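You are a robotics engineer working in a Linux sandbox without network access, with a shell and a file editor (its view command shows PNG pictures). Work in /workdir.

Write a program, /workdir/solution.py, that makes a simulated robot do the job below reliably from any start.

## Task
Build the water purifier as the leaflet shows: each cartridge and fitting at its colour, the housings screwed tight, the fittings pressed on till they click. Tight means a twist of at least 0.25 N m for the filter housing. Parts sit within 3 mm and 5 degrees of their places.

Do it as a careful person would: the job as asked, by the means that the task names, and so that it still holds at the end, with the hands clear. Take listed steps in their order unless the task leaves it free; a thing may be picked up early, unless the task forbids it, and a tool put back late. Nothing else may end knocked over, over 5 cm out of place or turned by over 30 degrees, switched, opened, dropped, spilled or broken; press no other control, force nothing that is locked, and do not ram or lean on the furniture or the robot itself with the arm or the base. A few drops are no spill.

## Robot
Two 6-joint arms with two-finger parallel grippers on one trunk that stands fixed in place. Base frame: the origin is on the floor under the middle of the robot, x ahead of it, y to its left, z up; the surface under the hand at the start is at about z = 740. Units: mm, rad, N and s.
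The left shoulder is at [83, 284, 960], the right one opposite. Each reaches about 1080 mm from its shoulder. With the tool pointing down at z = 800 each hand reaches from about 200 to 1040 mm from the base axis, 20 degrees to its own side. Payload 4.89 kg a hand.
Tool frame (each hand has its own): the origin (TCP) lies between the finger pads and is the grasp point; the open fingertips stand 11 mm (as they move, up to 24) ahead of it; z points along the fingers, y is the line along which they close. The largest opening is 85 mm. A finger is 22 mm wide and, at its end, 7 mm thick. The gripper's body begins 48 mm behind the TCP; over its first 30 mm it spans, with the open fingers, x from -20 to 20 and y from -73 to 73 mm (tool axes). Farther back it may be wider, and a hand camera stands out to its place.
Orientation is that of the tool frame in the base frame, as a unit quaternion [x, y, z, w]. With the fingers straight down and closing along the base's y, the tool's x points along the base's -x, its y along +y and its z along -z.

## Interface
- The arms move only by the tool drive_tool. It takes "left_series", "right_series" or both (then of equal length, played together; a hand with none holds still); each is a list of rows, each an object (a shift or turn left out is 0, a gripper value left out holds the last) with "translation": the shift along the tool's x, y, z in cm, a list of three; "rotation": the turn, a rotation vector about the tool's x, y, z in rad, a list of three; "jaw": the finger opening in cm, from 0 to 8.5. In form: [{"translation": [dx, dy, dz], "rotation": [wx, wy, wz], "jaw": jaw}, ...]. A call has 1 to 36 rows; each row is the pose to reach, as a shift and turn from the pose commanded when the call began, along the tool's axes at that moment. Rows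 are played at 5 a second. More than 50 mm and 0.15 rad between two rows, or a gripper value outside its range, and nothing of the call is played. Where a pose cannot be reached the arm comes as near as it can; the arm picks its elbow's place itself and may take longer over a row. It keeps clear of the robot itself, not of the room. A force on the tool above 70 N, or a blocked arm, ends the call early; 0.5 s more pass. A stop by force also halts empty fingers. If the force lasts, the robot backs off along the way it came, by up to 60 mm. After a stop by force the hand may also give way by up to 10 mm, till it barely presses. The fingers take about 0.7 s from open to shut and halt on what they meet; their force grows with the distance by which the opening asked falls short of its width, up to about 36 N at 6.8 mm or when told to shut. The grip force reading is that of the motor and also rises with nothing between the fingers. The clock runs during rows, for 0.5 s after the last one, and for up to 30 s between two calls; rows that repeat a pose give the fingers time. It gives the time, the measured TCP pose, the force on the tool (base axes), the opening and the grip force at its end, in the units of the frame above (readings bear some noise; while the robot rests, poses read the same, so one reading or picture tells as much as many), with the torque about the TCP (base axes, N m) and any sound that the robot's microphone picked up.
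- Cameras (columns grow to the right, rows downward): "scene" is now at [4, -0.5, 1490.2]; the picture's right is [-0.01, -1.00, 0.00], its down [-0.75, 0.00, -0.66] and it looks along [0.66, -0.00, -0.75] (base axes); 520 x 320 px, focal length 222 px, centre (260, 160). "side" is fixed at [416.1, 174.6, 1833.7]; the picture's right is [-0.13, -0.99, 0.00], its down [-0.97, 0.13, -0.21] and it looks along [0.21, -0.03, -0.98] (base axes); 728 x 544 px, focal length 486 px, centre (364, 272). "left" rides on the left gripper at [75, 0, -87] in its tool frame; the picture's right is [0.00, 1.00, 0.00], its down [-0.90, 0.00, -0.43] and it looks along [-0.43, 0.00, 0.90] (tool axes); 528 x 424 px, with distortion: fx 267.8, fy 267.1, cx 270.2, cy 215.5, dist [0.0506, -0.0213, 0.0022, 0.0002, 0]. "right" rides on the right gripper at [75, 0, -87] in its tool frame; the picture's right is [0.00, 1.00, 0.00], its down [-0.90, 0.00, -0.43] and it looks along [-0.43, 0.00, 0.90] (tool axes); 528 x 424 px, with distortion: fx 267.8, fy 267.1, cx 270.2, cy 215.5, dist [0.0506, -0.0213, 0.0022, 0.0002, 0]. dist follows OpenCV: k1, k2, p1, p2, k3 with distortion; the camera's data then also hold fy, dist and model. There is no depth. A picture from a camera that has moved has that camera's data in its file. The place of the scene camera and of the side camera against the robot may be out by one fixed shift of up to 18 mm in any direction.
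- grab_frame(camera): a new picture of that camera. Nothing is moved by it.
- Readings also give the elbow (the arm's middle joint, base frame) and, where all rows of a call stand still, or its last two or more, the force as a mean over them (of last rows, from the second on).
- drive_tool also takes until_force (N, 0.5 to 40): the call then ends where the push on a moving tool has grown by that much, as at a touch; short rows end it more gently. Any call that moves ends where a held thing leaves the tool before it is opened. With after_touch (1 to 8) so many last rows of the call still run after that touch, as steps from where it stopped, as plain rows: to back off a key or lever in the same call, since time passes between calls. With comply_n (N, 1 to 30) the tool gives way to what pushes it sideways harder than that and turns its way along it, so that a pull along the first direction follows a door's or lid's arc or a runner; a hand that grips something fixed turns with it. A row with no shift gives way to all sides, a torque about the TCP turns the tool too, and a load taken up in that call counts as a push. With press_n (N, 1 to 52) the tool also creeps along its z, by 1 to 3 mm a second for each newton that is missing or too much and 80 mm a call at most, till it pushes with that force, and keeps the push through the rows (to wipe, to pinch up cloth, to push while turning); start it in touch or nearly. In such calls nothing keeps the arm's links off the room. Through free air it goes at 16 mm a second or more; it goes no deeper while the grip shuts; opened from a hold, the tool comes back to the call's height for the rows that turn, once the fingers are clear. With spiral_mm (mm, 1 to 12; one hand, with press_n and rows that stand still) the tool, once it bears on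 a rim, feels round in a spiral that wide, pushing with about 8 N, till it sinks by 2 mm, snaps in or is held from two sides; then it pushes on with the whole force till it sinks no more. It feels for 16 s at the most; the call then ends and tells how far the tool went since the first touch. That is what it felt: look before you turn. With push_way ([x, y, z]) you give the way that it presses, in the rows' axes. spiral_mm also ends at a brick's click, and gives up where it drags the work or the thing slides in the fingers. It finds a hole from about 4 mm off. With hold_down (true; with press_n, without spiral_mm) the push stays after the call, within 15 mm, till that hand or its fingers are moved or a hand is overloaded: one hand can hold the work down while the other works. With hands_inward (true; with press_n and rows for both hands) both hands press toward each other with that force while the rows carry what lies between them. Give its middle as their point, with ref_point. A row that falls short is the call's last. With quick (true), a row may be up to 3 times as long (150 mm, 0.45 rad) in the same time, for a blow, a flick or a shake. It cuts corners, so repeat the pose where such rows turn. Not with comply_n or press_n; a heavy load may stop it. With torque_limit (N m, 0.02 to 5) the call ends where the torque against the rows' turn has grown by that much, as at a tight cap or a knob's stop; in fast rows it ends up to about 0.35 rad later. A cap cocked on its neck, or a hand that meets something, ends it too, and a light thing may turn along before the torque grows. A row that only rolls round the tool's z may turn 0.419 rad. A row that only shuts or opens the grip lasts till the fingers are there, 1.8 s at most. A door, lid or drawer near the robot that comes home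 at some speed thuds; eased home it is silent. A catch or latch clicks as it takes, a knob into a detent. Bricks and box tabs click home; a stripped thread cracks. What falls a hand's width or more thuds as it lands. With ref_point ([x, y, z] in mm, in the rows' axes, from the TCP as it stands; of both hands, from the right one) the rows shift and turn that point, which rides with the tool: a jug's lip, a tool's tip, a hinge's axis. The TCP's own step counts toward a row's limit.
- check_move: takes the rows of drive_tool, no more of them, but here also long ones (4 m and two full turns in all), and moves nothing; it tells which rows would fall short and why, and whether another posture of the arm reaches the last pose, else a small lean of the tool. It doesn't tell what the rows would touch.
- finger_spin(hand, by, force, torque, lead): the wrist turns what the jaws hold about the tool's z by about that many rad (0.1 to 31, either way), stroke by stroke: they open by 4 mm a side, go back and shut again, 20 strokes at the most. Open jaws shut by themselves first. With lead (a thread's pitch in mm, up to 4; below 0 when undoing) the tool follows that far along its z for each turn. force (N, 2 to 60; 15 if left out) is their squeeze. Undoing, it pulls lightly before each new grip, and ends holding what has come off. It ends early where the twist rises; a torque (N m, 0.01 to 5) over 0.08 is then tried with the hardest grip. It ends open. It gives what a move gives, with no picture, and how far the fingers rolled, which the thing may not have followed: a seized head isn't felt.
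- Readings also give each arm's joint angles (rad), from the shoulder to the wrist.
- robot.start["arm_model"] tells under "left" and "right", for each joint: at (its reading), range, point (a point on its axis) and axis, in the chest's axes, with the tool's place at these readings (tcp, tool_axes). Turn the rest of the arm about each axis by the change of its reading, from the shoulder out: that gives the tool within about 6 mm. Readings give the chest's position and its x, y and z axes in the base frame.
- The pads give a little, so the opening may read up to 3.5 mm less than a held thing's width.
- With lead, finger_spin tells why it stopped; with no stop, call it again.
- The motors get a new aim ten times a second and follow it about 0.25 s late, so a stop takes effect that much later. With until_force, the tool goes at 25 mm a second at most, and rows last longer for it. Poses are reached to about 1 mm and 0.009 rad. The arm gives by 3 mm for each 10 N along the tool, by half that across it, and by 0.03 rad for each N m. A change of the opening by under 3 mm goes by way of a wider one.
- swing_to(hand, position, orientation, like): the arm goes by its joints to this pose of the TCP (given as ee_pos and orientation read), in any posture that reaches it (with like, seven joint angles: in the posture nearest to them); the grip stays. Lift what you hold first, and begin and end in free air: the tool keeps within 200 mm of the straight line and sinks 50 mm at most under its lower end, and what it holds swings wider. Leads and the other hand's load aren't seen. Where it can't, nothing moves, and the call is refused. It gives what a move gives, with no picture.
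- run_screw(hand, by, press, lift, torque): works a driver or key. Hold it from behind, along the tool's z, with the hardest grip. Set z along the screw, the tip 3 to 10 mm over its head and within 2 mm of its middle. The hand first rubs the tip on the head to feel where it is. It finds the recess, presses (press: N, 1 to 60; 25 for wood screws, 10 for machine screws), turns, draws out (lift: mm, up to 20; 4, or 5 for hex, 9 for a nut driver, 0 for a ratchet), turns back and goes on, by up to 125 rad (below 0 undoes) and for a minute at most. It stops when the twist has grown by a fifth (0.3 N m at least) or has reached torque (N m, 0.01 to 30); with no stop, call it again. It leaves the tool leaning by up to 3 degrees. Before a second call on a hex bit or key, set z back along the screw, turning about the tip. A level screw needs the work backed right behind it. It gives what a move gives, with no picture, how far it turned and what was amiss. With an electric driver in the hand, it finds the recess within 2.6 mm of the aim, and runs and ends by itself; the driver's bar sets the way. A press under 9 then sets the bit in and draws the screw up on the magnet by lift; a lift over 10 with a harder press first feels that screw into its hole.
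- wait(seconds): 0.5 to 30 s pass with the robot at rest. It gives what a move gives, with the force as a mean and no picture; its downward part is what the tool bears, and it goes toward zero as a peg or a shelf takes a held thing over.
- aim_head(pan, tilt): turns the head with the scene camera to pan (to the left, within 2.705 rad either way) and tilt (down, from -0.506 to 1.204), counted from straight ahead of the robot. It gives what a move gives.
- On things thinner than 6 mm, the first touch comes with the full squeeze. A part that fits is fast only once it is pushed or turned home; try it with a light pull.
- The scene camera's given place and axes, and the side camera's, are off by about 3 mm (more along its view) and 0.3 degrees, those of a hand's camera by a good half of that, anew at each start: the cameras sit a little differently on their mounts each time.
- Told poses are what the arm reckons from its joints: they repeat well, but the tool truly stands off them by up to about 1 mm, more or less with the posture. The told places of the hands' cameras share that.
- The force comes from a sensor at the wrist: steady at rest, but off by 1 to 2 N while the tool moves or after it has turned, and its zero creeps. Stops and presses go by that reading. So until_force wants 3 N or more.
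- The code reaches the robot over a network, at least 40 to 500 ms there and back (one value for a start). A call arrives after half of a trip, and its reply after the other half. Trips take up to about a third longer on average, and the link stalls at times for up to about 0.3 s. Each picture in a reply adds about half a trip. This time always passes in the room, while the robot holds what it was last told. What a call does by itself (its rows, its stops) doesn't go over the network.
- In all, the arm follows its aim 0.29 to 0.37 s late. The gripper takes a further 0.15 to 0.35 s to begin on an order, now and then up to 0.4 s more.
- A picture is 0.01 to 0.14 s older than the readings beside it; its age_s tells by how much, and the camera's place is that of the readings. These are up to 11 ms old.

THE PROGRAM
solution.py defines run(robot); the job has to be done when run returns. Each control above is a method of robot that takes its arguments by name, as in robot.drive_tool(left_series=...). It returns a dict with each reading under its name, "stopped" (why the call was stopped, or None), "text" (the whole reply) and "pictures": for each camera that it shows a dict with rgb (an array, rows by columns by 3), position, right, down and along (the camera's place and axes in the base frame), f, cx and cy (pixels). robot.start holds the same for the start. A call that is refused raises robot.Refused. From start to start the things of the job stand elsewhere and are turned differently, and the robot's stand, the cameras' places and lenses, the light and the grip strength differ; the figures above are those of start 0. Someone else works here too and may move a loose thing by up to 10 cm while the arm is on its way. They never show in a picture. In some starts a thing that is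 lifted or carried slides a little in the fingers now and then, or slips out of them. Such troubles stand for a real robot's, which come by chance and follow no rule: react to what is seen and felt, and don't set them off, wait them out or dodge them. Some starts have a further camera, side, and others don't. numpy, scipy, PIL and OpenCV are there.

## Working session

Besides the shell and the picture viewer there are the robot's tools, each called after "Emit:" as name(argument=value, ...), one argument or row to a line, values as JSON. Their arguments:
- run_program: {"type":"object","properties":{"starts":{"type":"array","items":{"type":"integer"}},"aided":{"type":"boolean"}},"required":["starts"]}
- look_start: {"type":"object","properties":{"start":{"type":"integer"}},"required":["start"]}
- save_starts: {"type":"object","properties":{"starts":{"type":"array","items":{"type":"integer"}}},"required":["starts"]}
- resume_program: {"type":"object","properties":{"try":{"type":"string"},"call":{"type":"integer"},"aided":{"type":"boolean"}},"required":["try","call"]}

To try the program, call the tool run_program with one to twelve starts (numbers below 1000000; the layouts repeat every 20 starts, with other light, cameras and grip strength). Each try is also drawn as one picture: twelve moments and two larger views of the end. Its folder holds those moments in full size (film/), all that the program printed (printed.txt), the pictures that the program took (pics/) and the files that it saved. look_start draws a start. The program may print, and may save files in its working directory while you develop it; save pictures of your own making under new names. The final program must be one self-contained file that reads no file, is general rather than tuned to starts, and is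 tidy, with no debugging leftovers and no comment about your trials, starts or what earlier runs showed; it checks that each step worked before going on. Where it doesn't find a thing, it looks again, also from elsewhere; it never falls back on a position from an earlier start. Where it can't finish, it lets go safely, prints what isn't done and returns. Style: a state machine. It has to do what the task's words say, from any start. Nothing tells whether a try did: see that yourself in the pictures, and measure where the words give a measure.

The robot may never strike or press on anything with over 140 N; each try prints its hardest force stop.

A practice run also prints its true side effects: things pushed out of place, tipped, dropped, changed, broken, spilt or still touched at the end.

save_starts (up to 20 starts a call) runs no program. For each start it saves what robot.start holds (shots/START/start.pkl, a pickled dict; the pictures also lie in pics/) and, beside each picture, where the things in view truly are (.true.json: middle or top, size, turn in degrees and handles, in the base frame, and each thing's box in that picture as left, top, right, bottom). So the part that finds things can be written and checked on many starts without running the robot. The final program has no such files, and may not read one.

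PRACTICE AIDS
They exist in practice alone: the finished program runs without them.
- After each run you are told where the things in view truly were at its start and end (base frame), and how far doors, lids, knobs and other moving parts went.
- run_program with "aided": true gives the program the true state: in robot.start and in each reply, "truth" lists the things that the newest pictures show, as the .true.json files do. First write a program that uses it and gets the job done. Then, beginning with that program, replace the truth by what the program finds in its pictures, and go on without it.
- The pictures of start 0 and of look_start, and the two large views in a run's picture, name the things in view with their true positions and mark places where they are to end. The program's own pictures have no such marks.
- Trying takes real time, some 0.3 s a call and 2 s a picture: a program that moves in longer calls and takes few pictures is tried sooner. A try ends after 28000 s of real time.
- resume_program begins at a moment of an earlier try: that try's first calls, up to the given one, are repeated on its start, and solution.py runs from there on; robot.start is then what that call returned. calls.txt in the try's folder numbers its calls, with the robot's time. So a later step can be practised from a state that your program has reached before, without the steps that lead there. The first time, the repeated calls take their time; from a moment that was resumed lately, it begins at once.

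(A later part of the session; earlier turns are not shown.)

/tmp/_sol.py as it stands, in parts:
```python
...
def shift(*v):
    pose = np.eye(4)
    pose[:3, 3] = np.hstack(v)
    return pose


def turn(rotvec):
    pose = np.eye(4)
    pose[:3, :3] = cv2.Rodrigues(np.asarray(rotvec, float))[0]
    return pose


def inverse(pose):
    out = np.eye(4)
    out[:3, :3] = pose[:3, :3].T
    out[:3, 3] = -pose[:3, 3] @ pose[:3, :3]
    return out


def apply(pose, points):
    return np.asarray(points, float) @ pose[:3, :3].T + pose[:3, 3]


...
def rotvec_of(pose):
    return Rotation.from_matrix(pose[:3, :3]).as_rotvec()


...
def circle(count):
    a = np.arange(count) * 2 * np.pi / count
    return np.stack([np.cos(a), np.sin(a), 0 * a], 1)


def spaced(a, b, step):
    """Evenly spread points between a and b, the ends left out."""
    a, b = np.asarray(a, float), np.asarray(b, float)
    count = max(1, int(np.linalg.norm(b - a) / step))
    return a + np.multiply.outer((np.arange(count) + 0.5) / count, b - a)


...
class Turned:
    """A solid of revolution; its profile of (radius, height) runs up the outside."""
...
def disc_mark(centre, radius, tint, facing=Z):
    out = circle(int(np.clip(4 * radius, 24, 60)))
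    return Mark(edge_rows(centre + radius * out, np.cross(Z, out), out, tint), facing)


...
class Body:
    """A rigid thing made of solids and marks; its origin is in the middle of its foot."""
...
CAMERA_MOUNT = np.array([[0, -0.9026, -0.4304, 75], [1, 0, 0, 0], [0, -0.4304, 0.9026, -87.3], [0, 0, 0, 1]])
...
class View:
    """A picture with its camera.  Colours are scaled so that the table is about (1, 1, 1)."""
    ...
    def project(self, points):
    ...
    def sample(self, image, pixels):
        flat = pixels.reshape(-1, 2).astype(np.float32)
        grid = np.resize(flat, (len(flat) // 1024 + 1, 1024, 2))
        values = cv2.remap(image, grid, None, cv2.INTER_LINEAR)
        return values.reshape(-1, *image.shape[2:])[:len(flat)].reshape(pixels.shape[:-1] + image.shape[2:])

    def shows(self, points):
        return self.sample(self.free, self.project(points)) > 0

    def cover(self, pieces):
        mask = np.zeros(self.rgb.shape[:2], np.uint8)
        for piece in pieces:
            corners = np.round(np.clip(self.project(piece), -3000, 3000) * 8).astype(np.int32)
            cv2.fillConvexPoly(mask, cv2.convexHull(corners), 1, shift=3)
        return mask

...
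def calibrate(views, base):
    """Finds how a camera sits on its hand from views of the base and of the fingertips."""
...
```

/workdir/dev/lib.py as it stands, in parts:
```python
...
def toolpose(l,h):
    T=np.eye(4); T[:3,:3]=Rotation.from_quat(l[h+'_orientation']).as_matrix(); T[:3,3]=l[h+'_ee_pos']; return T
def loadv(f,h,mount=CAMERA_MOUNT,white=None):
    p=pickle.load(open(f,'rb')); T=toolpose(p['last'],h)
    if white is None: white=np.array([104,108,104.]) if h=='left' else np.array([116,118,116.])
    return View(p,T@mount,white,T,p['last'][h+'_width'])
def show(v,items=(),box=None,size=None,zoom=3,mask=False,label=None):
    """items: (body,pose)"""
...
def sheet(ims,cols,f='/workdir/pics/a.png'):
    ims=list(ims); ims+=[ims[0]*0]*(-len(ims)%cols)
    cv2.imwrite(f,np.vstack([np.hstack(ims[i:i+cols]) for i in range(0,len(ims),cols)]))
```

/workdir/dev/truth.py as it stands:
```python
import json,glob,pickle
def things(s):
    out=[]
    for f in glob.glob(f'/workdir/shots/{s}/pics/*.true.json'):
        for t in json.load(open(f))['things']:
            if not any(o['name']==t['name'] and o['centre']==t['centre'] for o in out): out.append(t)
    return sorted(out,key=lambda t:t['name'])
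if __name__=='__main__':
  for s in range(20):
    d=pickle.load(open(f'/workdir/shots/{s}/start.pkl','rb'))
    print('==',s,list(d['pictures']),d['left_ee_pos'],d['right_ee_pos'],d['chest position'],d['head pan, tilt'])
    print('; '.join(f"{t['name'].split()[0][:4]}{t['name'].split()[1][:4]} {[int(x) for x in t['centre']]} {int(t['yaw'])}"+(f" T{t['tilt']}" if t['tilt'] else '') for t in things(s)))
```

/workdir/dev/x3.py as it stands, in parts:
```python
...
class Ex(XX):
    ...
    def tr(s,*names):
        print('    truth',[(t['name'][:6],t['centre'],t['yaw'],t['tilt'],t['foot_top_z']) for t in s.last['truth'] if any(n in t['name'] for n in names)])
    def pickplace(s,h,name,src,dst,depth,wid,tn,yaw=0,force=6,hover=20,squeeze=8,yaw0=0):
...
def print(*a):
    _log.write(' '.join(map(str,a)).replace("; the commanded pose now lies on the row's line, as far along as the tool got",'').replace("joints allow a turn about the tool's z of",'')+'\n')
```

View /workdir/pics/a.png

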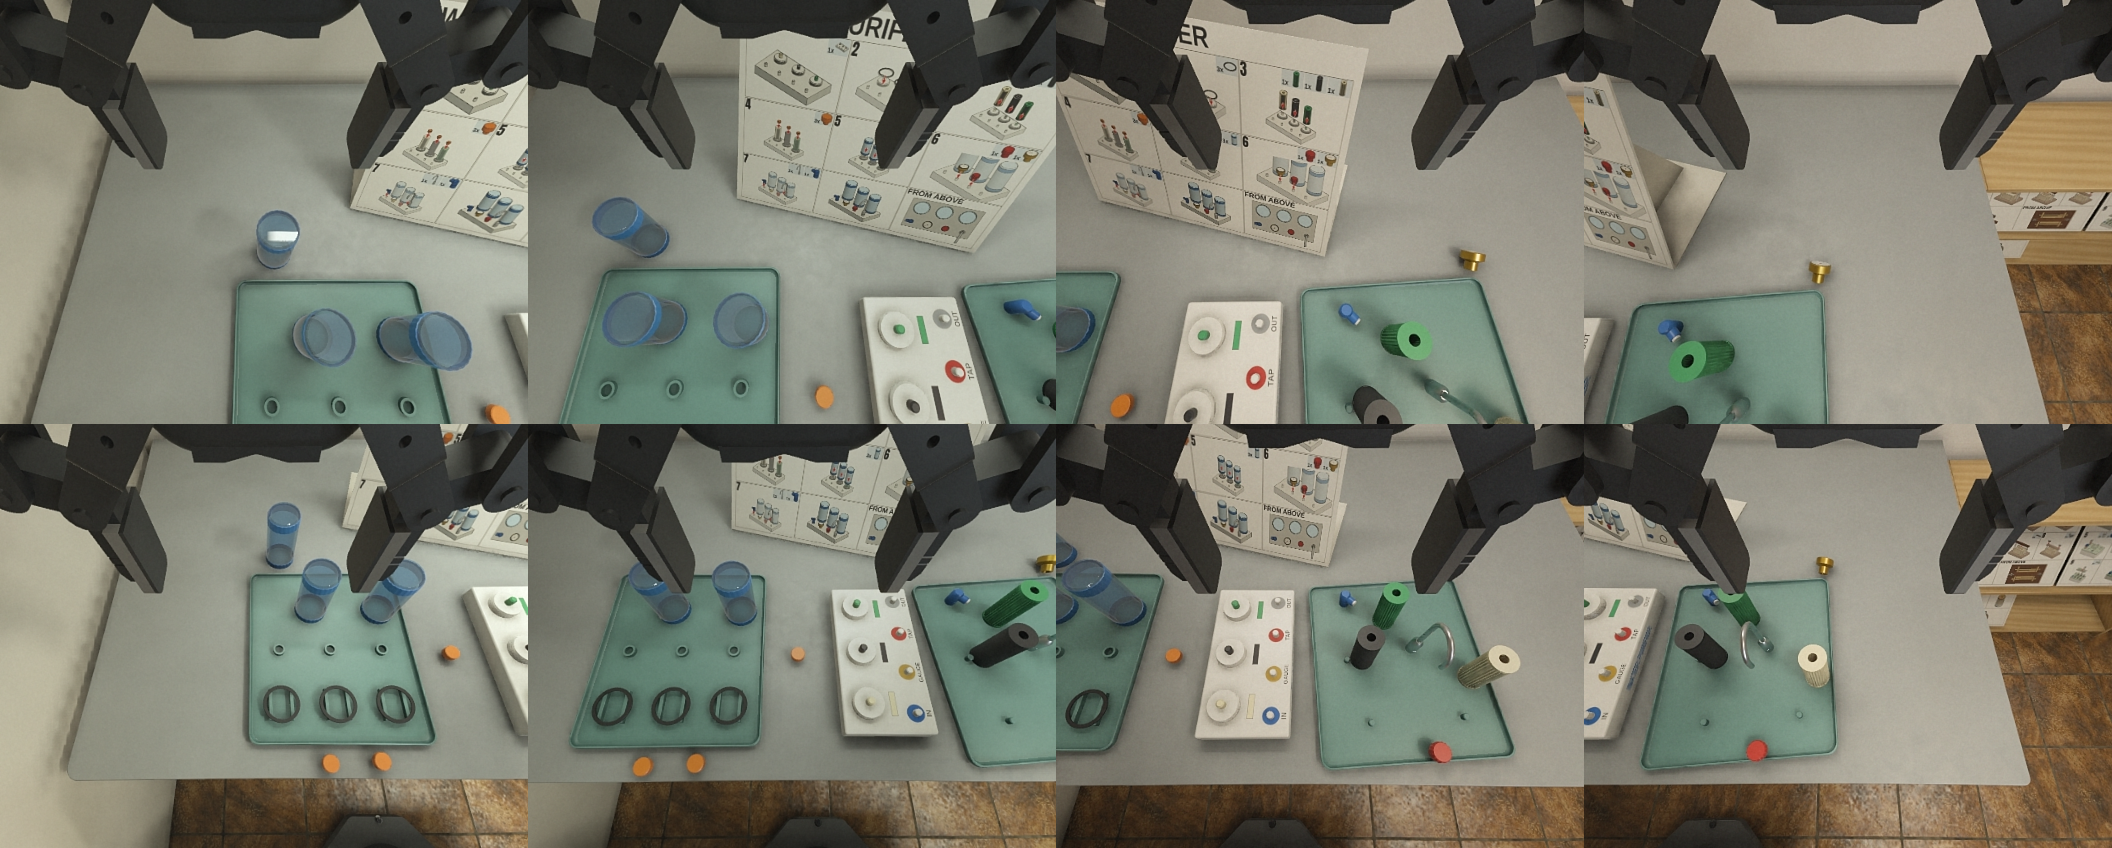

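```bash
cd /workdir && cat > dev/data.py <<'EOF'
from lib import *
from truth import things
def sdir(s): return glob.glob(f'/workdir/runs/00[89]_start{s}')[0]
def raw(s): return [(h,pickle.load(open(f'{sdir(s)}/s{h[0]}{k}.pkl','rb'))) for k in range(4) for h in ('left','right')]
def views(s):
    out=[]; R=raw(s)
    g=np.stack(np.meshgrid(np.arange(550,1100,10.),np.arange(-650,650,10.),[740.]),-1).reshape(-1,3)
    W={}
    for hand in ('left','right'):
        px=[]
        for h,p in R:
            if h!=hand: continue
            T=toolpose(p['last'],h); v=View(p,T@CAMERA_MOUNT,np.ones(3),T,85)
            px.append(v.sample(v.rgb,v.project(g))[v.shows(g)])
        W[hand]=np.median(np.vstack(px),0)
    for h,p in R:
        T=toolpose(p['last'],h); out.append(View(p,T@CAMERA_MOUNT,W[h],T,85))
    return out
EOF
cat > dev/t1.py <<'EOF'
from data import *
ims=[]
for s in (25,32):
    vs=views(s)
    g=np.stack(np.meshgrid(np.arange(1150,300,-1.),np.arange(700,-750,-1.),[752.],indexing='ij'),-1)[:,:,0]
    best=np.full(g.shape[:2],1e9); im=np.zeros(g.shape,np.float32)
    for v in vs:
        d=np.linalg.norm(g-v.eye,axis=-1)+1e6*~v.shows(g); m=d<best; best[m]=d[m]; im[m]=v.sample(v.rgb,v.project(g))[m]
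    im=np.clip(im[:,:,::-1]*140,0,255).astype(np.uint8).copy()
    for x in range(400,1150,100):
        for y in range(-700,700,100): cv2.circle(im,(700-y,1150-x),1,(0,0,255),-1)
    ims.append(im)
sheet(ims,1)
EOF
cd dev && OMP_NUM_THREADS=1 python t1.py
```

```text
(no output)
```

View /workdir/pics/a.png

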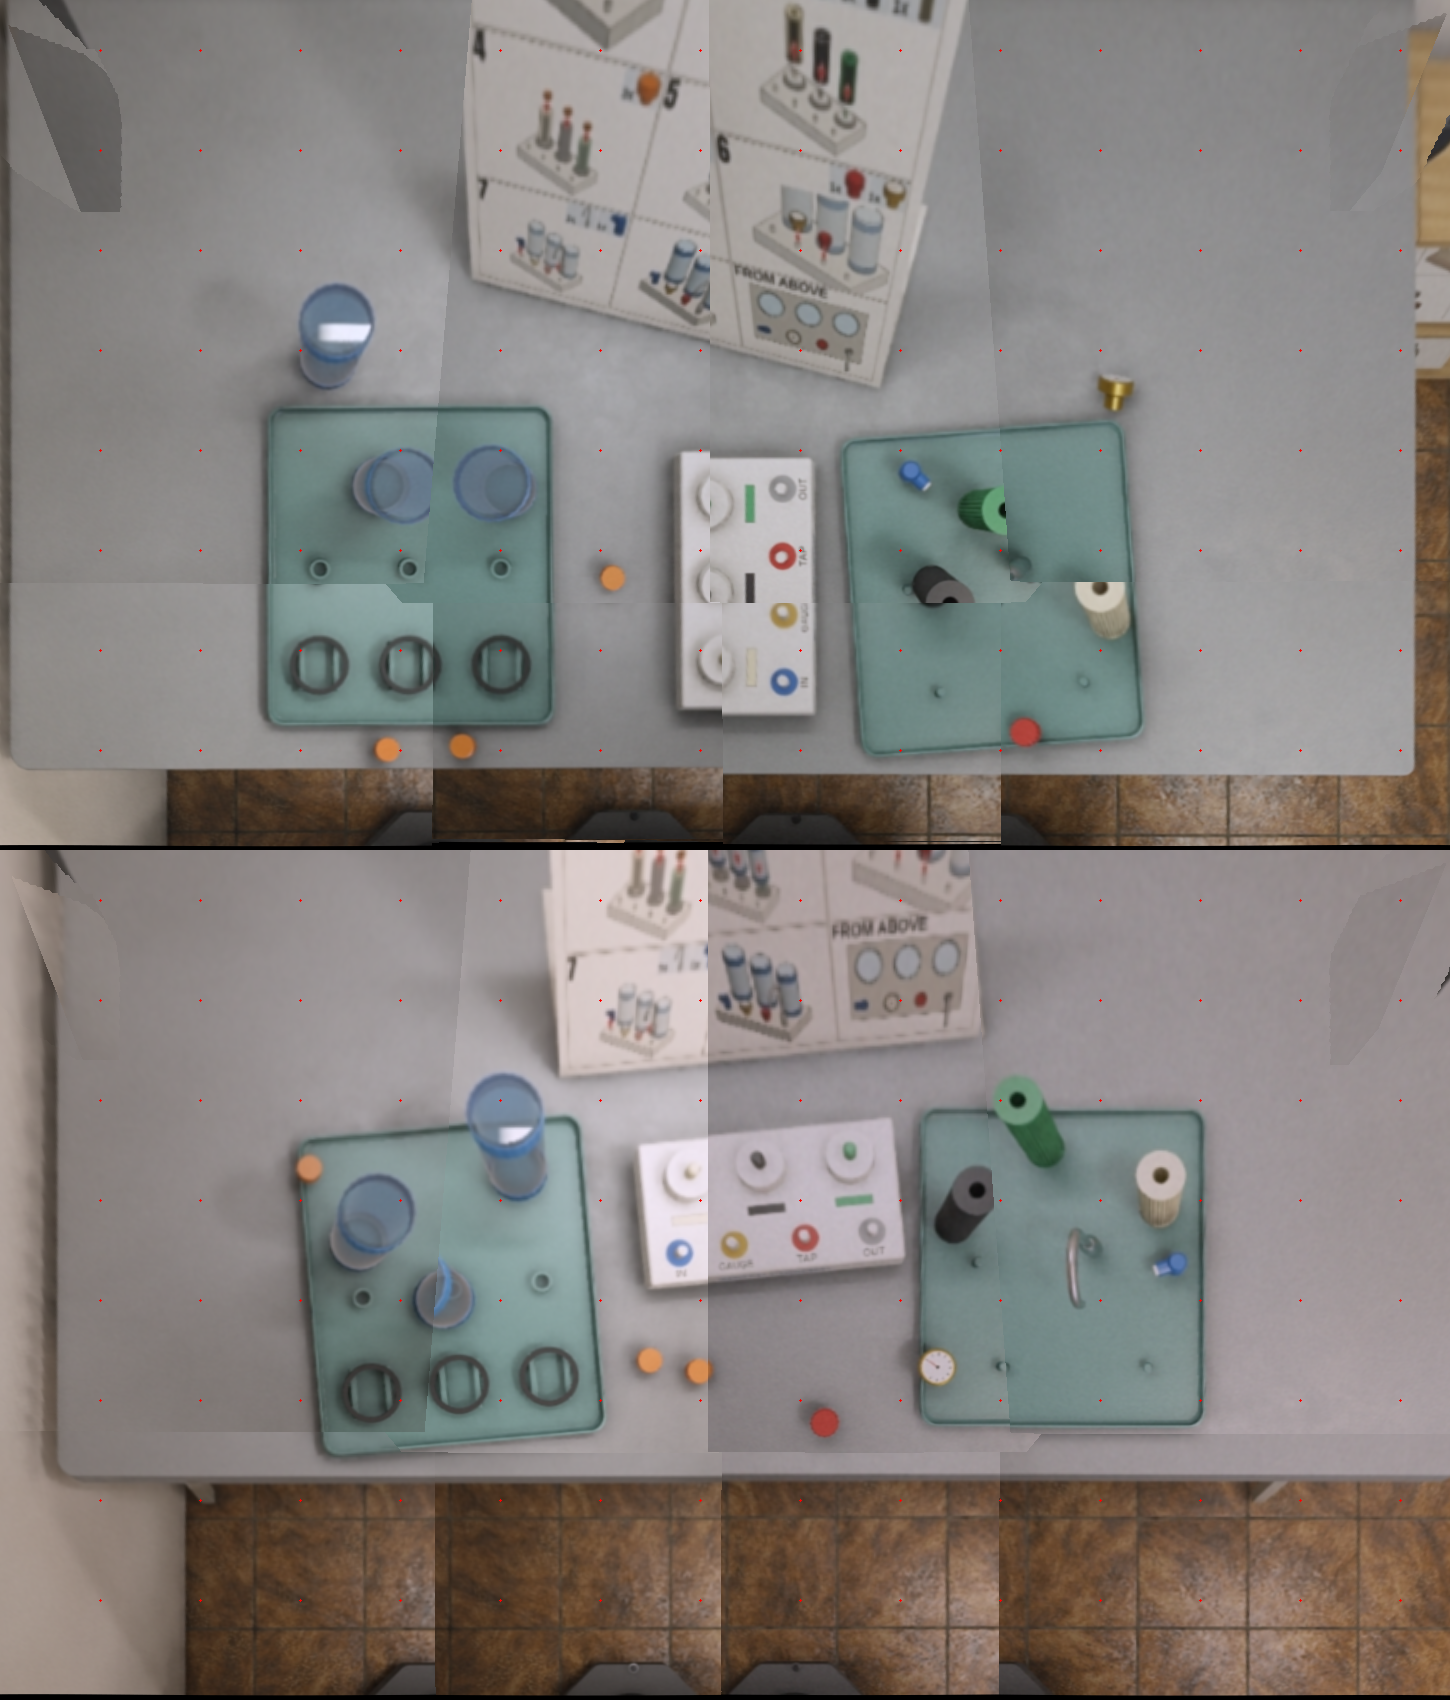

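```bash
cd /workdir && cat > dev/models0.py <<'EOF'
from data import *
SIDE=turn(-np.pi/2*Y)
def spoutline(h0,h1,R,drop):
    a=np.linspace(0,np.pi,34)
    return np.vstack([spaced((0,0,h0),(0,0,h1),3),np.stack([0*a,-R+R*np.cos(a),h1+R*np.sin(a)],1),spaced((0,-2*R,h1),(0,-2*R,h1-drop),3)])
cart=lambda t:Body([Turned([(19.65,0),(19.65,90.6)],t)],[disc_mark(90.6*Z,6.5,DARK)])
MM=dict(
 bung=Body([Turned([(4.5,0),(5.4,1),(5.4,10.3)],ORANGE),Turned([(11.75,10.3),(11.75,19.9),(11.3,20.4)],ORANGE)]),
 ring=Body([Turned([(24.7,0),(28.7,0),(29.75,1.8),(28.7,3.6),(24.7,3.6),(23.7,1.8)],DARK,hollow=True)]),
 carbon=cart(DARK),sediment=cart(ANY),membrane=cart(GREEN),
 housing=Body([Turned([(28.9,0),(28.9,112.9),(26.6,115.2)],BLUE)]),
 knob=Body([Turned([(9,0),(9,13.5)],RED),Turned([(13.6,13.5),(13.6,25.5),(11.5,27.6)],RED)]),
 gauge=Body([Turned([(8.7,0),(8.7,16.8)],YELLOW),Turned([(17.15,16.8),(17.15,29.7)],YELLOW)]),
 elbow=Body([Turned([(9.25,0),(9.25,30.3),(6.75,32.8)],BLUE),Turned([(6.83,0),(6.83,20.1)],BLUE,shift(0,0,23.9)@SIDE)]),
)
def truth_all(s):
    out=[]
    for h,p in raw(s):
        for t in p['truth']:
            if not any(o['name']==t['name'] and np.linalg.norm(np.subtract(o['centre'],t['centre']))<5 for o in out): out.append(t)
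    return out
def key(t): return next((k for k in list(MM)+['base'] if k in t['name'].split()),None)
EOF
python - <<'EOF'
import re
s=open('/workdir/dev/data.py').read()
s=s.replace("W[hand]=np.median(np.vstack(px),0)","""px=np.vstack(px); ch=np.log(px+1); ch-=ch.mean(1,keepdims=True); c=np.median(ch,0)
        for r in (.1,.06,.04,.03,.03):
            m=np.linalg.norm(ch-c,axis=1)<r; c=np.median(ch[m],0)
        W[hand]=np.exp(c)*np.median(px[m].mean(1))""")
open('/workdir/dev/data.py','w').write(s)
EOF
cat > dev/t2.py <<'EOF'
from models0 import *
S={k:[] for k in list(MM)+['bg','base']}
names=set()
for s in range(21,41):
    vs=views(s); T=truth_all(s); names|={t['name'] for t in T}
    for v in vs:
        ms=[]
        for t in T:
            k=key(t); P=shift(*t['centre'][:2],t['foot_top_z'][0])@turn(deg(t['yaw'])*Z)
            if k=='elbow': P=P@shift(7,0,0)
            b=BASE if k=='base' else MM[k]
            ms.append((k,t['tilt'],v.cover([apply(P,p) for p in b.pieces])))
        tot=sum(cv2.dilate(m,np.ones((5,5))) for _,_,m in ms)
        for k,tilt,m in ms:
            m=(cv2.erode(m,np.ones((3,3)))>0)&(tot==1)&(v.free>0)
            px=v.rgb[m]
            if not tilt and len(px): S[k].append(px[np.random.randint(len(px),size=min(len(px),100))])
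        px=v.rgb[(cv2.dilate(tot,np.ones((9,9)))==0)&(v.free>0)]; S['bg'].append(px[np.random.randint(len(px),size=1500)])
print(names)
ims=[]
for k,px in S.items():
    px=np.vstack(px)+.04; a=np.log(px[:,0]/px[:,1]); b=np.log(px[:,2]/px[:,1]); l=px.mean(1)-.04
    print(k,'r/g',np.percentile(a,[2,15,50,85,98]),'b/g',np.percentile(b,[2,15,50,85,98]),'l',np.percentile(l,[2,15,50,85,98]))
    H=np.histogram2d(b,a,200,[[-1.6,1.2],[-1.3,1.5]])[0]; H=(np.log1p(H)/np.log1p(H.max())*255).astype(np.uint8)
    im=cv2.resize(cv2.applyColorMap(H,cv2.COLORMAP_INFERNO),(420,420),interpolation=0)
    for x in np.arange(-1.5,1.6,.5):
        cv2.line(im,(int((x+1.3)*150),0),(int((x+1.3)*150),420),(60,120 if x==0 else 60,60)); cv2.line(im,(0,int((x+1.6)*150)),(420,int((x+1.6)*150)),(60,120 if x==0 else 60,60))
    cv2.putText(im,k,(5,15),0,.6,(255,255,255)); ims.append(im)
sheet(ims,4)
EOF
cd dev && OMP_NUM_THREADS=1 python t2.py
```

```text
{'filter housing', 'membrane cartridge', 'carbon cartridge', 'sealing ring', 'sediment cartridge', 'tap knob', 'top bung', 'pressure gauge', 'inlet elbow', 'purifier base'}
bung r/g [0.11 0.31 0.42 0.5  0.53] b/g [-0.8  -0.69 -0.51 -0.31 -0.12] l [0.45 0.71 0.9  1.05 1.17]
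ring r/g [-0.28 -0.25 -0.18 -0.07 -0.01] b/g [-0.06 -0.04 -0.02 -0.01  0.  ] l [0.27 0.37 0.53 0.74 0.91]
carbon r/g [-0.19 -0.06 -0.01  0.02  0.04] b/g [-0.05 -0.02  0.    0.02  0.05] l [0.16 0.24 0.33 0.59 0.76]
sediment r/g [-0.07  0.02  0.04  0.05  0.07] b/g [-0.22 -0.18 -0.15 -0.1  -0.01] l [0.46 0.63 0.88 1.29 1.52]
membrane r/g [-0.7  -0.64 -0.57 -0.43 -0.23] b/g [-0.41 -0.37 -0.33 -0.25 -0.07] l [0.24 0.33 0.47 0.84 0.98]
housing r/g [-0.51 -0.25 -0.17 -0.11 -0.03] b/g [0.04 0.08 0.13 0.22 0.37] l [0.42 0.58 0.74 0.88 1.04]
knob r/g [0.15 0.53 0.76 0.89 1.  ] b/g [-0.13 -0.1  -0.07 -0.03 -0.01] l [0.34 0.49 0.69 0.86 0.97]
gauge r/g [-0.08  0.01  0.04  0.1   0.21] b/g [-0.84 -0.46 -0.04 -0.    0.02] l [0.34 0.6  1.28 1.53 1.72]
elbow r/g [-0.54 -0.48 -0.36 -0.22 -0.03] b/g [0.   0.25 0.39 0.45 0.49] l [0.32 0.47 0.68 0.87 1.07]
bg r/g [-0.25 -0.17  0.    0.13  0.28] b/g [-0.37 -0.12 -0.02  0.    0.02] l [0.31 0.66 0.94 1.13 1.4 ]
base r/g [-0.09  0.    0.02  0.03  0.1 ] b/g [-0.14 -0.03 -0.01  0.01  0.05] l [0.55 0.85 1.3  1.54 1.72]
```

View /workdir/pics/a.png

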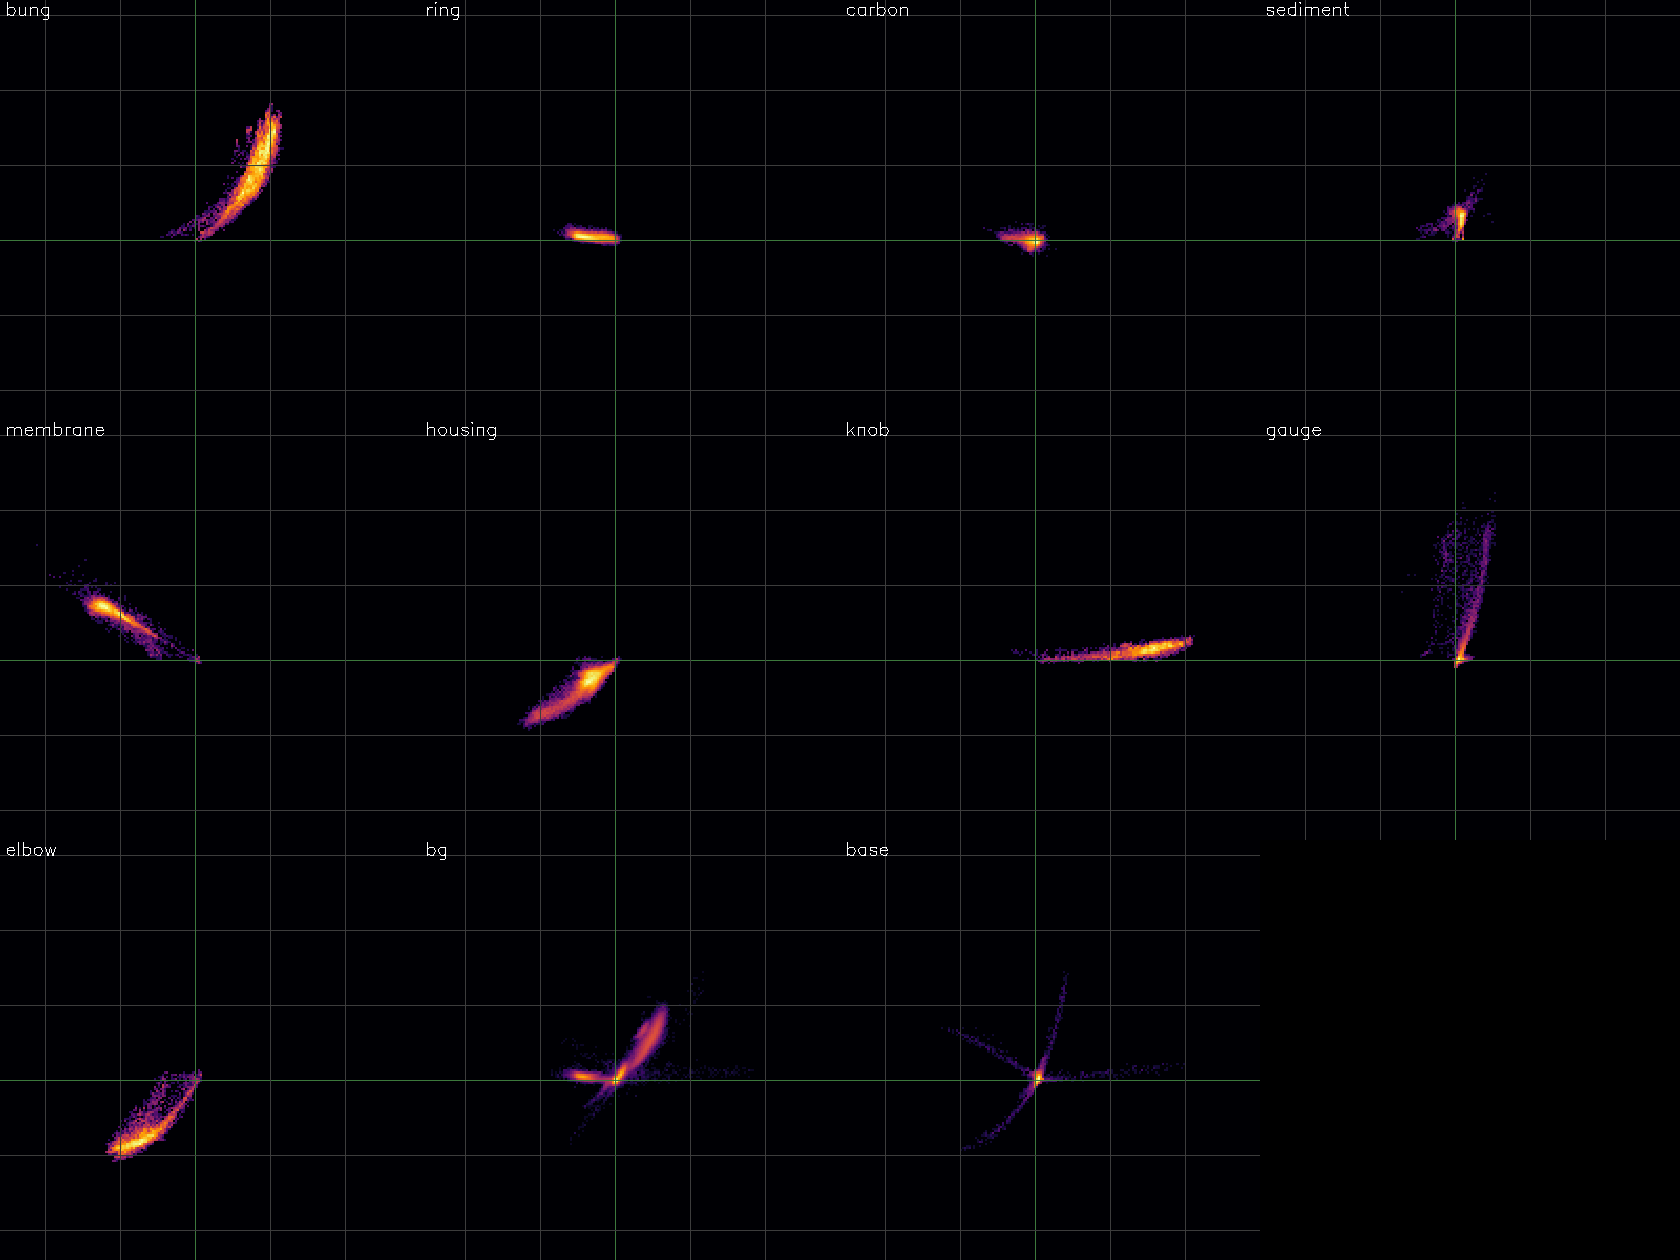

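```bash
cd /workdir && cat > dev/t3.py <<'EOF'
from models0 import *
from scipy.optimize import minimize
for s in range(21,41):
    vs=views(s); t=[t for t in truth_all(s) if key(t)=='base'][0]
    P=shift(*t['centre'][:2],740)@turn(deg(t['yaw'])*Z); o=[]
    for k in (0,1):
        M,B,q=calibrate(vs[k::2],P); o+=[M[:3,3]-CAMERA_MOUNT[:3,3],np.degrees(rotvec_of(inverse(CAMERA_MOUNT)@M)),B[:3,3]-P[:3,3],round(q,2)]
    print(s,*o)
def card(p): return shift(p[0],p[1],740)@turn(p[2]*Z)@turn(p[3]*Y)
g=np.stack(np.meshgrid([0.],np.arange(230,-230,-.5),np.arange(320,-20,-.5),indexing='ij'),-1)[0].transpose(1,0,2)
def rect(v,p,st=1):
    w=apply(card(p),g[::st,::st]); return v.sample(v.rgb,v.project(w)),v.shows(w)
def cost(p):
    R=[rect(v,[p[0],85,p[1]/100,p[2]/100],4) for v in vs]; c=0
    hp=[(r.mean(-1)-cv2.GaussianBlur(r.mean(-1),(0,0),5))[20:-15,20:-20]*cv2.erode(m.astype(np.uint8),np.ones((11,11)))[20:-15,20:-20] for r,m in R]
    return -(sum(hp)**2).sum()+sum((h**2).sum() for h in hp)
r=minimize(cost,[874,3.8,52],method='Nelder-Mead',options=dict(initial_simplex=np.array([874,3.8,52])+np.vstack([np.zeros(3),np.eye(3)*2]))); print(r.x)
p=[r.x[0],85,r.x[1]/100,r.x[2]/100]
ims=[]
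for v in (vs[4],vs[1],vs[6],vs[2]):
    im=np.clip(rect(v,p)[0][:,:,::-1]*150,0,255).astype(np.uint8).copy()
    for y in range(-200,201,50):
        for z in range(0,301,50): cv2.circle(im,((230-y)*2,(320-z)*2),2,(255,0,255),-1)
    ims.append(im)
sheet(ims,2)
EOF
cd dev && OMP_NUM_THREADS=1 python t3.py
```

```text
21 [-0.44 -1.   -0.21] [ 0.11  0.21 -0.1 ] [0.01 0.95 0.  ] 0.92 [ 1.26 -0.17 -5.08] [0.23 0.03 0.  ] [-1.5   0.52 -0.11] 0.82
22 [1.2  1.9  0.01] [0.28 0.15 0.15] [-0.36 -0.47 -0.95] 0.89 [ 0.1  -0.07 -3.24] [ 0.07 -0.16 -0.1 ] [-1.97 -0.89 -0.11] 0.91
23 [ 0.76  0.58 -3.99] [0.26 0.09 0.07] [-2.26 -3.45  0.67] 0.85 [-1.07 -0.34  0.76] [0.04 0.02 0.  ] [-1.45 -1.16  0.99] 0.9
24 [ 0.26 -0.01 -3.78] [ 0.06 -0.12  0.02] [-0.22  0.37  0.65] 0.89 [-0.28  2.17 -0.96] [-0.04  0.06 -0.03] [-1.04 -0.38  2.42] 0.85
25 [ 1.83 -0.29 -4.41] [0.11 0.06 0.03] [ 1.15  0.01 -0.67] 0.92 [-1.87  1.42  1.53] [-0.16 -0.02 -0.06] [-0.62 -0.88  2.2 ] 0.92
26 [-0.86  1.56 -1.18] [-0.11  0.12 -0.09] [-1.15 -1.65 -1.36] 0.9 [-0.45 -0.71 -0.13] [ 0.16 -0.04 -0.2 ] [-0.17  0.47  1.46] 0.89
27 [ 0.81 -1.13 -1.99] [ 0.29  0.22 -0.01] [-2.77 -1.12  0.53] 0.88 [ 1.02  1.9  -3.71] [ 0.25 -0.04 -0.21] [-2.38 -1.19  0.74] 0.87
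28 [ 2.25  0.85 -3.66] [0.13 0.04 0.1 ] [-1.26 -0.99 -1.32] 0.93 [-0.18 -0.59 -1.59] [ 0.13  0.12 -0.15] [-0.98  1.18 -0.23] 0.89
29 [ 2.37 -0.11 -0.73] [0.03 0.03 0.11] [ 0.24 -0.05 -0.31] 0.92 [-0.71 -0.94  0.51] [-0.06  0.01  0.04] [ 0.05 -0.56 -0.74] 0.92
30 [ 0.89 -0.39 -1.53] [ 0.03 -0.09  0.04] [-0.34 -1.45 -0.25] 0.88 [-0.03  0.54  0.27] [-0.09  0.08 -0.14] [-1.63 -2.13  1.51] 0.9
31 [-1.16 -1.52  0.49] [-0.17  0.18 -0.07] [ 0.12 -0.13 -0.17] 0.93 [ 0.81 -1.36  0.69] [0.04 0.17 0.01] [-0.5   0.82  0.44] 0.93
32 [-1.61  0.5   0.22] [ 0.16  0.03 -0.07] [-0.49  0.26 -0.66] 0.9 [0.16 0.95 0.02] [ 0.3  -0.03  0.14] [-1.62 -1.55 -0.32] 0.89
33 [ 1.1   0.37 -1.55] [ 0.08  0.15 -0.13] [-1.07  0.05  0.01] 0.88 [-1.15  0.51  2.31] [-0.1   0.25  0.05] [-0.86 -0.44  1.41] 0.88
34 [ 0.1   0.35 -1.15] [-0.04  0.34 -0.11] [ 1.78  2.3  -2.06] 0.88 [ 1.75  0.22 -3.46] [ 0.01 -0.04  0.15] [ 0.99 -0.22 -0.6 ] 0.88
35 [-1.23  0.55  0.18] [0.02 0.16 0.09] [ 1.19 -1.32 -2.68] 0.92 [-0.11 -0.04  0.85] [ 0.07  0.08 -0.08] [ 0.35 -0.64 -0.68] 0.89
36 [ 2.24  0.74 -0.78] [-0.04  0.13 -0.03] [ 0.45 -0.5  -2.03] 0.94 [ 1.    0.87 -0.77] [-0.16 -0.03  0.02] [-0.    0.59 -1.21] 0.92
37 [-0.75  1.25 -1.51] [ 0.02 -0.1  -0.01] [-1.39 -0.42 -0.05] 0.92 [-1.72 -0.17  0.61] [ 0.03 -0.14  0.04] [-0.56 -1.01  0.62] 0.89
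38 [-0.56 -0.98  0.1 ] [ 0.02  0.12 -0.08] [-1.44 -0.15  0.42] 0.9 [-0.68 -0.53  3.33] [-0.18 -0.01 -0.11] [ 0.21 -0.23  1.24] 0.91
39 [ 0.42  0.47 -1.99] [ 0.26 -0.    0.  ] [-0.82 -0.48 -0.29] 0.9 [-0.82  0.46  0.04] [ 0.21  0.11 -0.11] [-0.87  0.41  0.09] 0.9
40 [-2.75  0.6   0.9 ] [-0.07  0.23 -0.09] [-0.26 -0.4  -0.16] 0.9 [ 2.44 -0.73 -1.67] [0.29 0.12 0.04] [-3.49 -0.11  1.82] 0.89
[863.39   2.67  53.11]
```

View /workdir/pics/a.png

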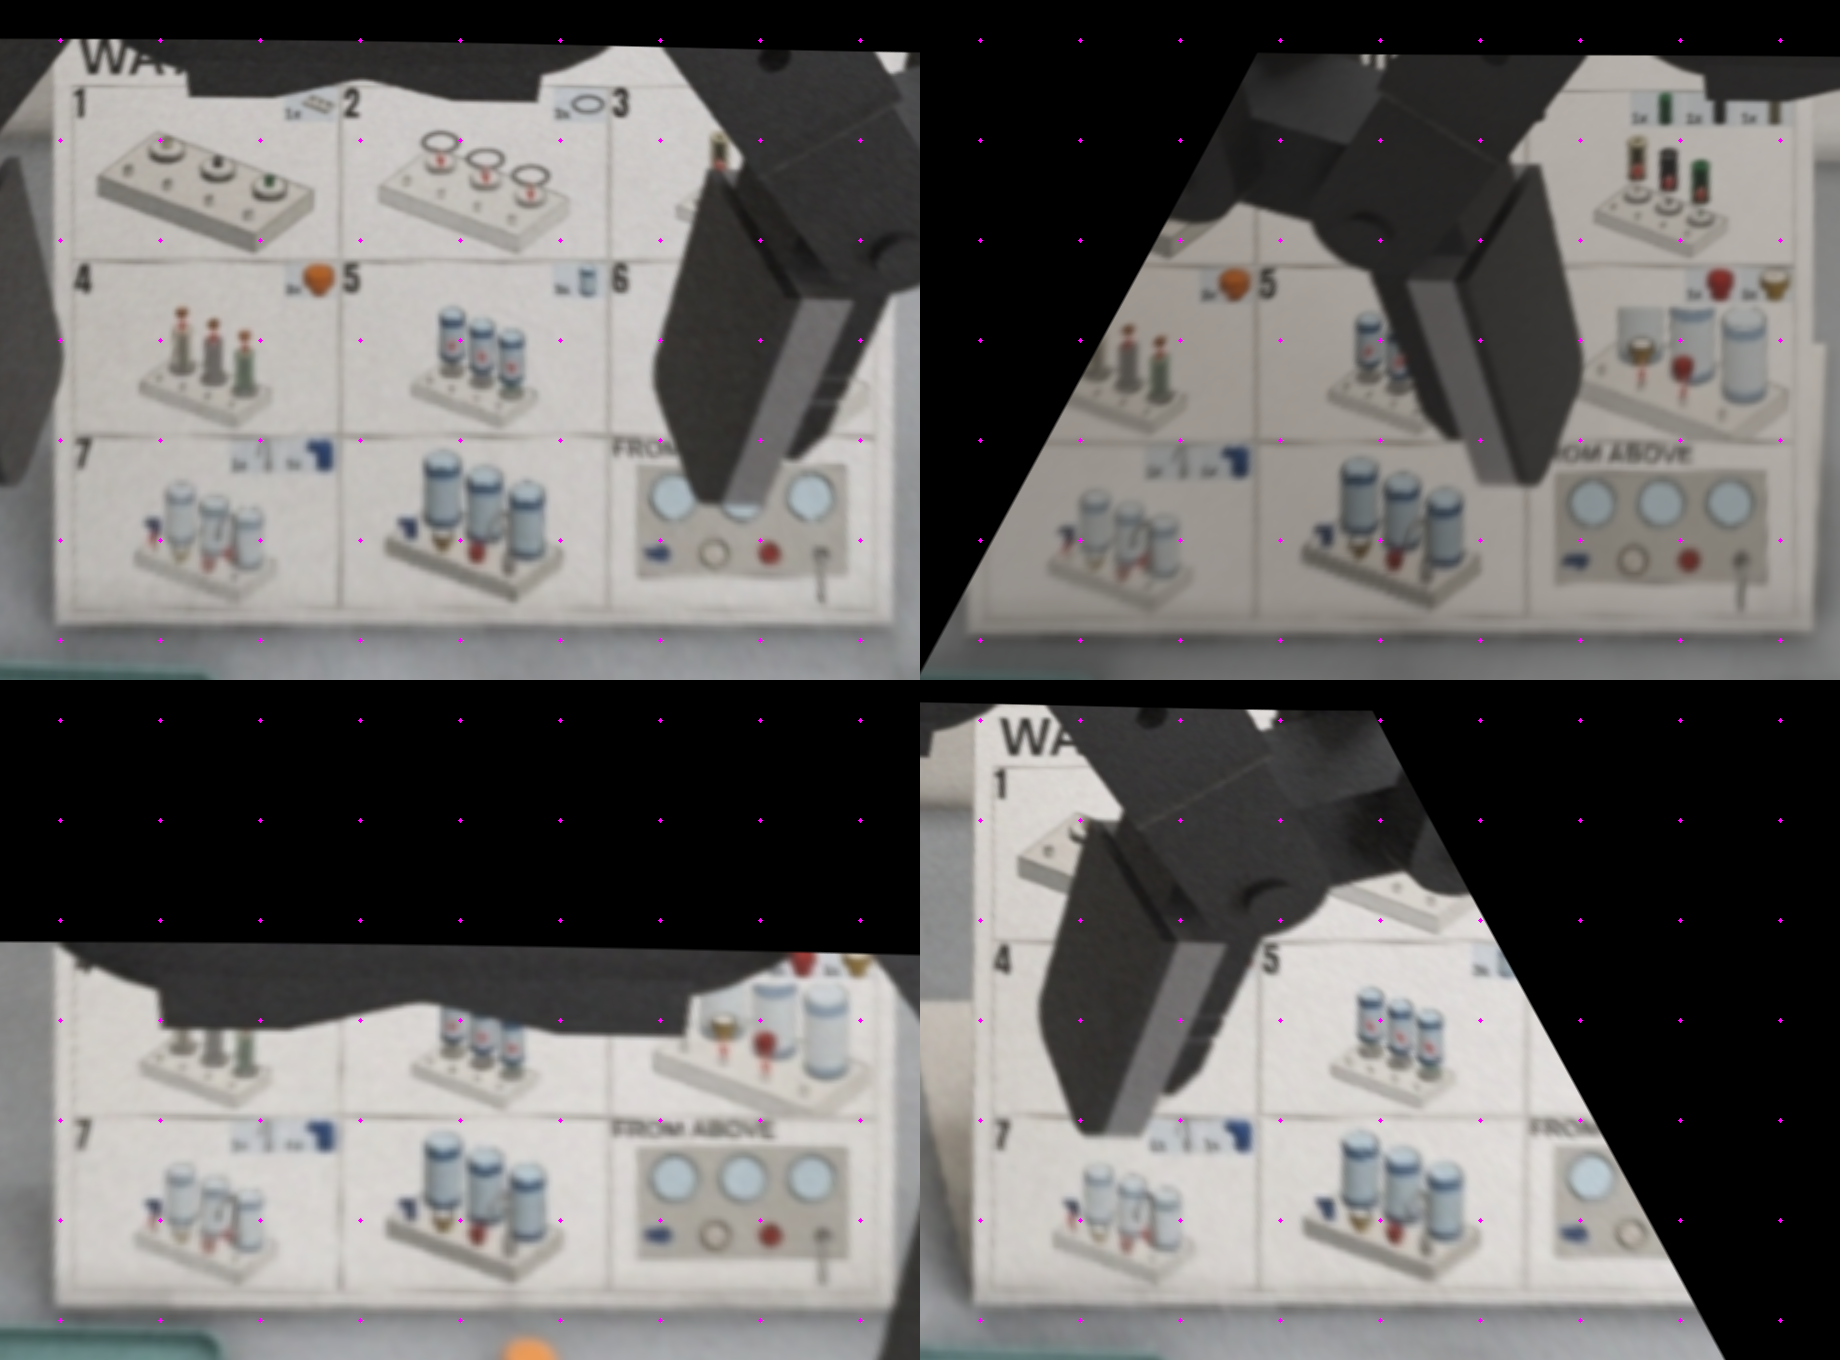

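```bash
cd /workdir && cat > dev/t4.py <<'EOF'
from lib import *
D='/workdir/runs/003_start0/'
cal=pickle.load(open('cal0.pkl','rb'))
ims=[]
for n,h in (('ring_l0','left'),('ring_l2','left'),('hous_l1','left'),('spout_r1','right'),('spout_r3','right'),('gauge_r0','right')):
    ims.append(show(loadv(D+n+'.pkl',h,cal[h][0]),zoom=1.25,label=n))
sheet(ims,3)
EOF
cd dev && python t4.py; ls ../runs/003_start0/*.pkl | xargs -n1 basename | tr '\n' ' '
```

```text
base_l0.pkl base_l1.pkl base_l2.pkl base_l3.pkl base_l4.pkl base_l5.pkl base_l6.pkl base_r0.pkl base_r1.pkl base_r2.pkl base_r3.pkl base_r4.pkl base_r5.pkl bung_l0.pkl bung_l1.pkl bung_l2.pkl carb_r0.pkl carb_r1.pkl carb_r2.pkl elbow_r0.pkl elbow_r1.pkl elbow_r2.pkl gauge_r0.pkl gauge_r1.pkl gauge_r2.pkl grip0.pkl grip1.pkl grip2.pkl grip3.pkl grip4.pkl hous_l0.pkl hous_l1.pkl hous_l2.pkl knob_r0.pkl knob_r1.pkl knob_r2.pkl ring_l0.pkl ring_l1.pkl ring_l2.pkl ring_l3.pkl self0.pkl self25.pkl self58.pkl spout_r0.pkl spout_r1.pkl spout_r2.pkl spout_r3.pkl spout_r4.pkl 
```

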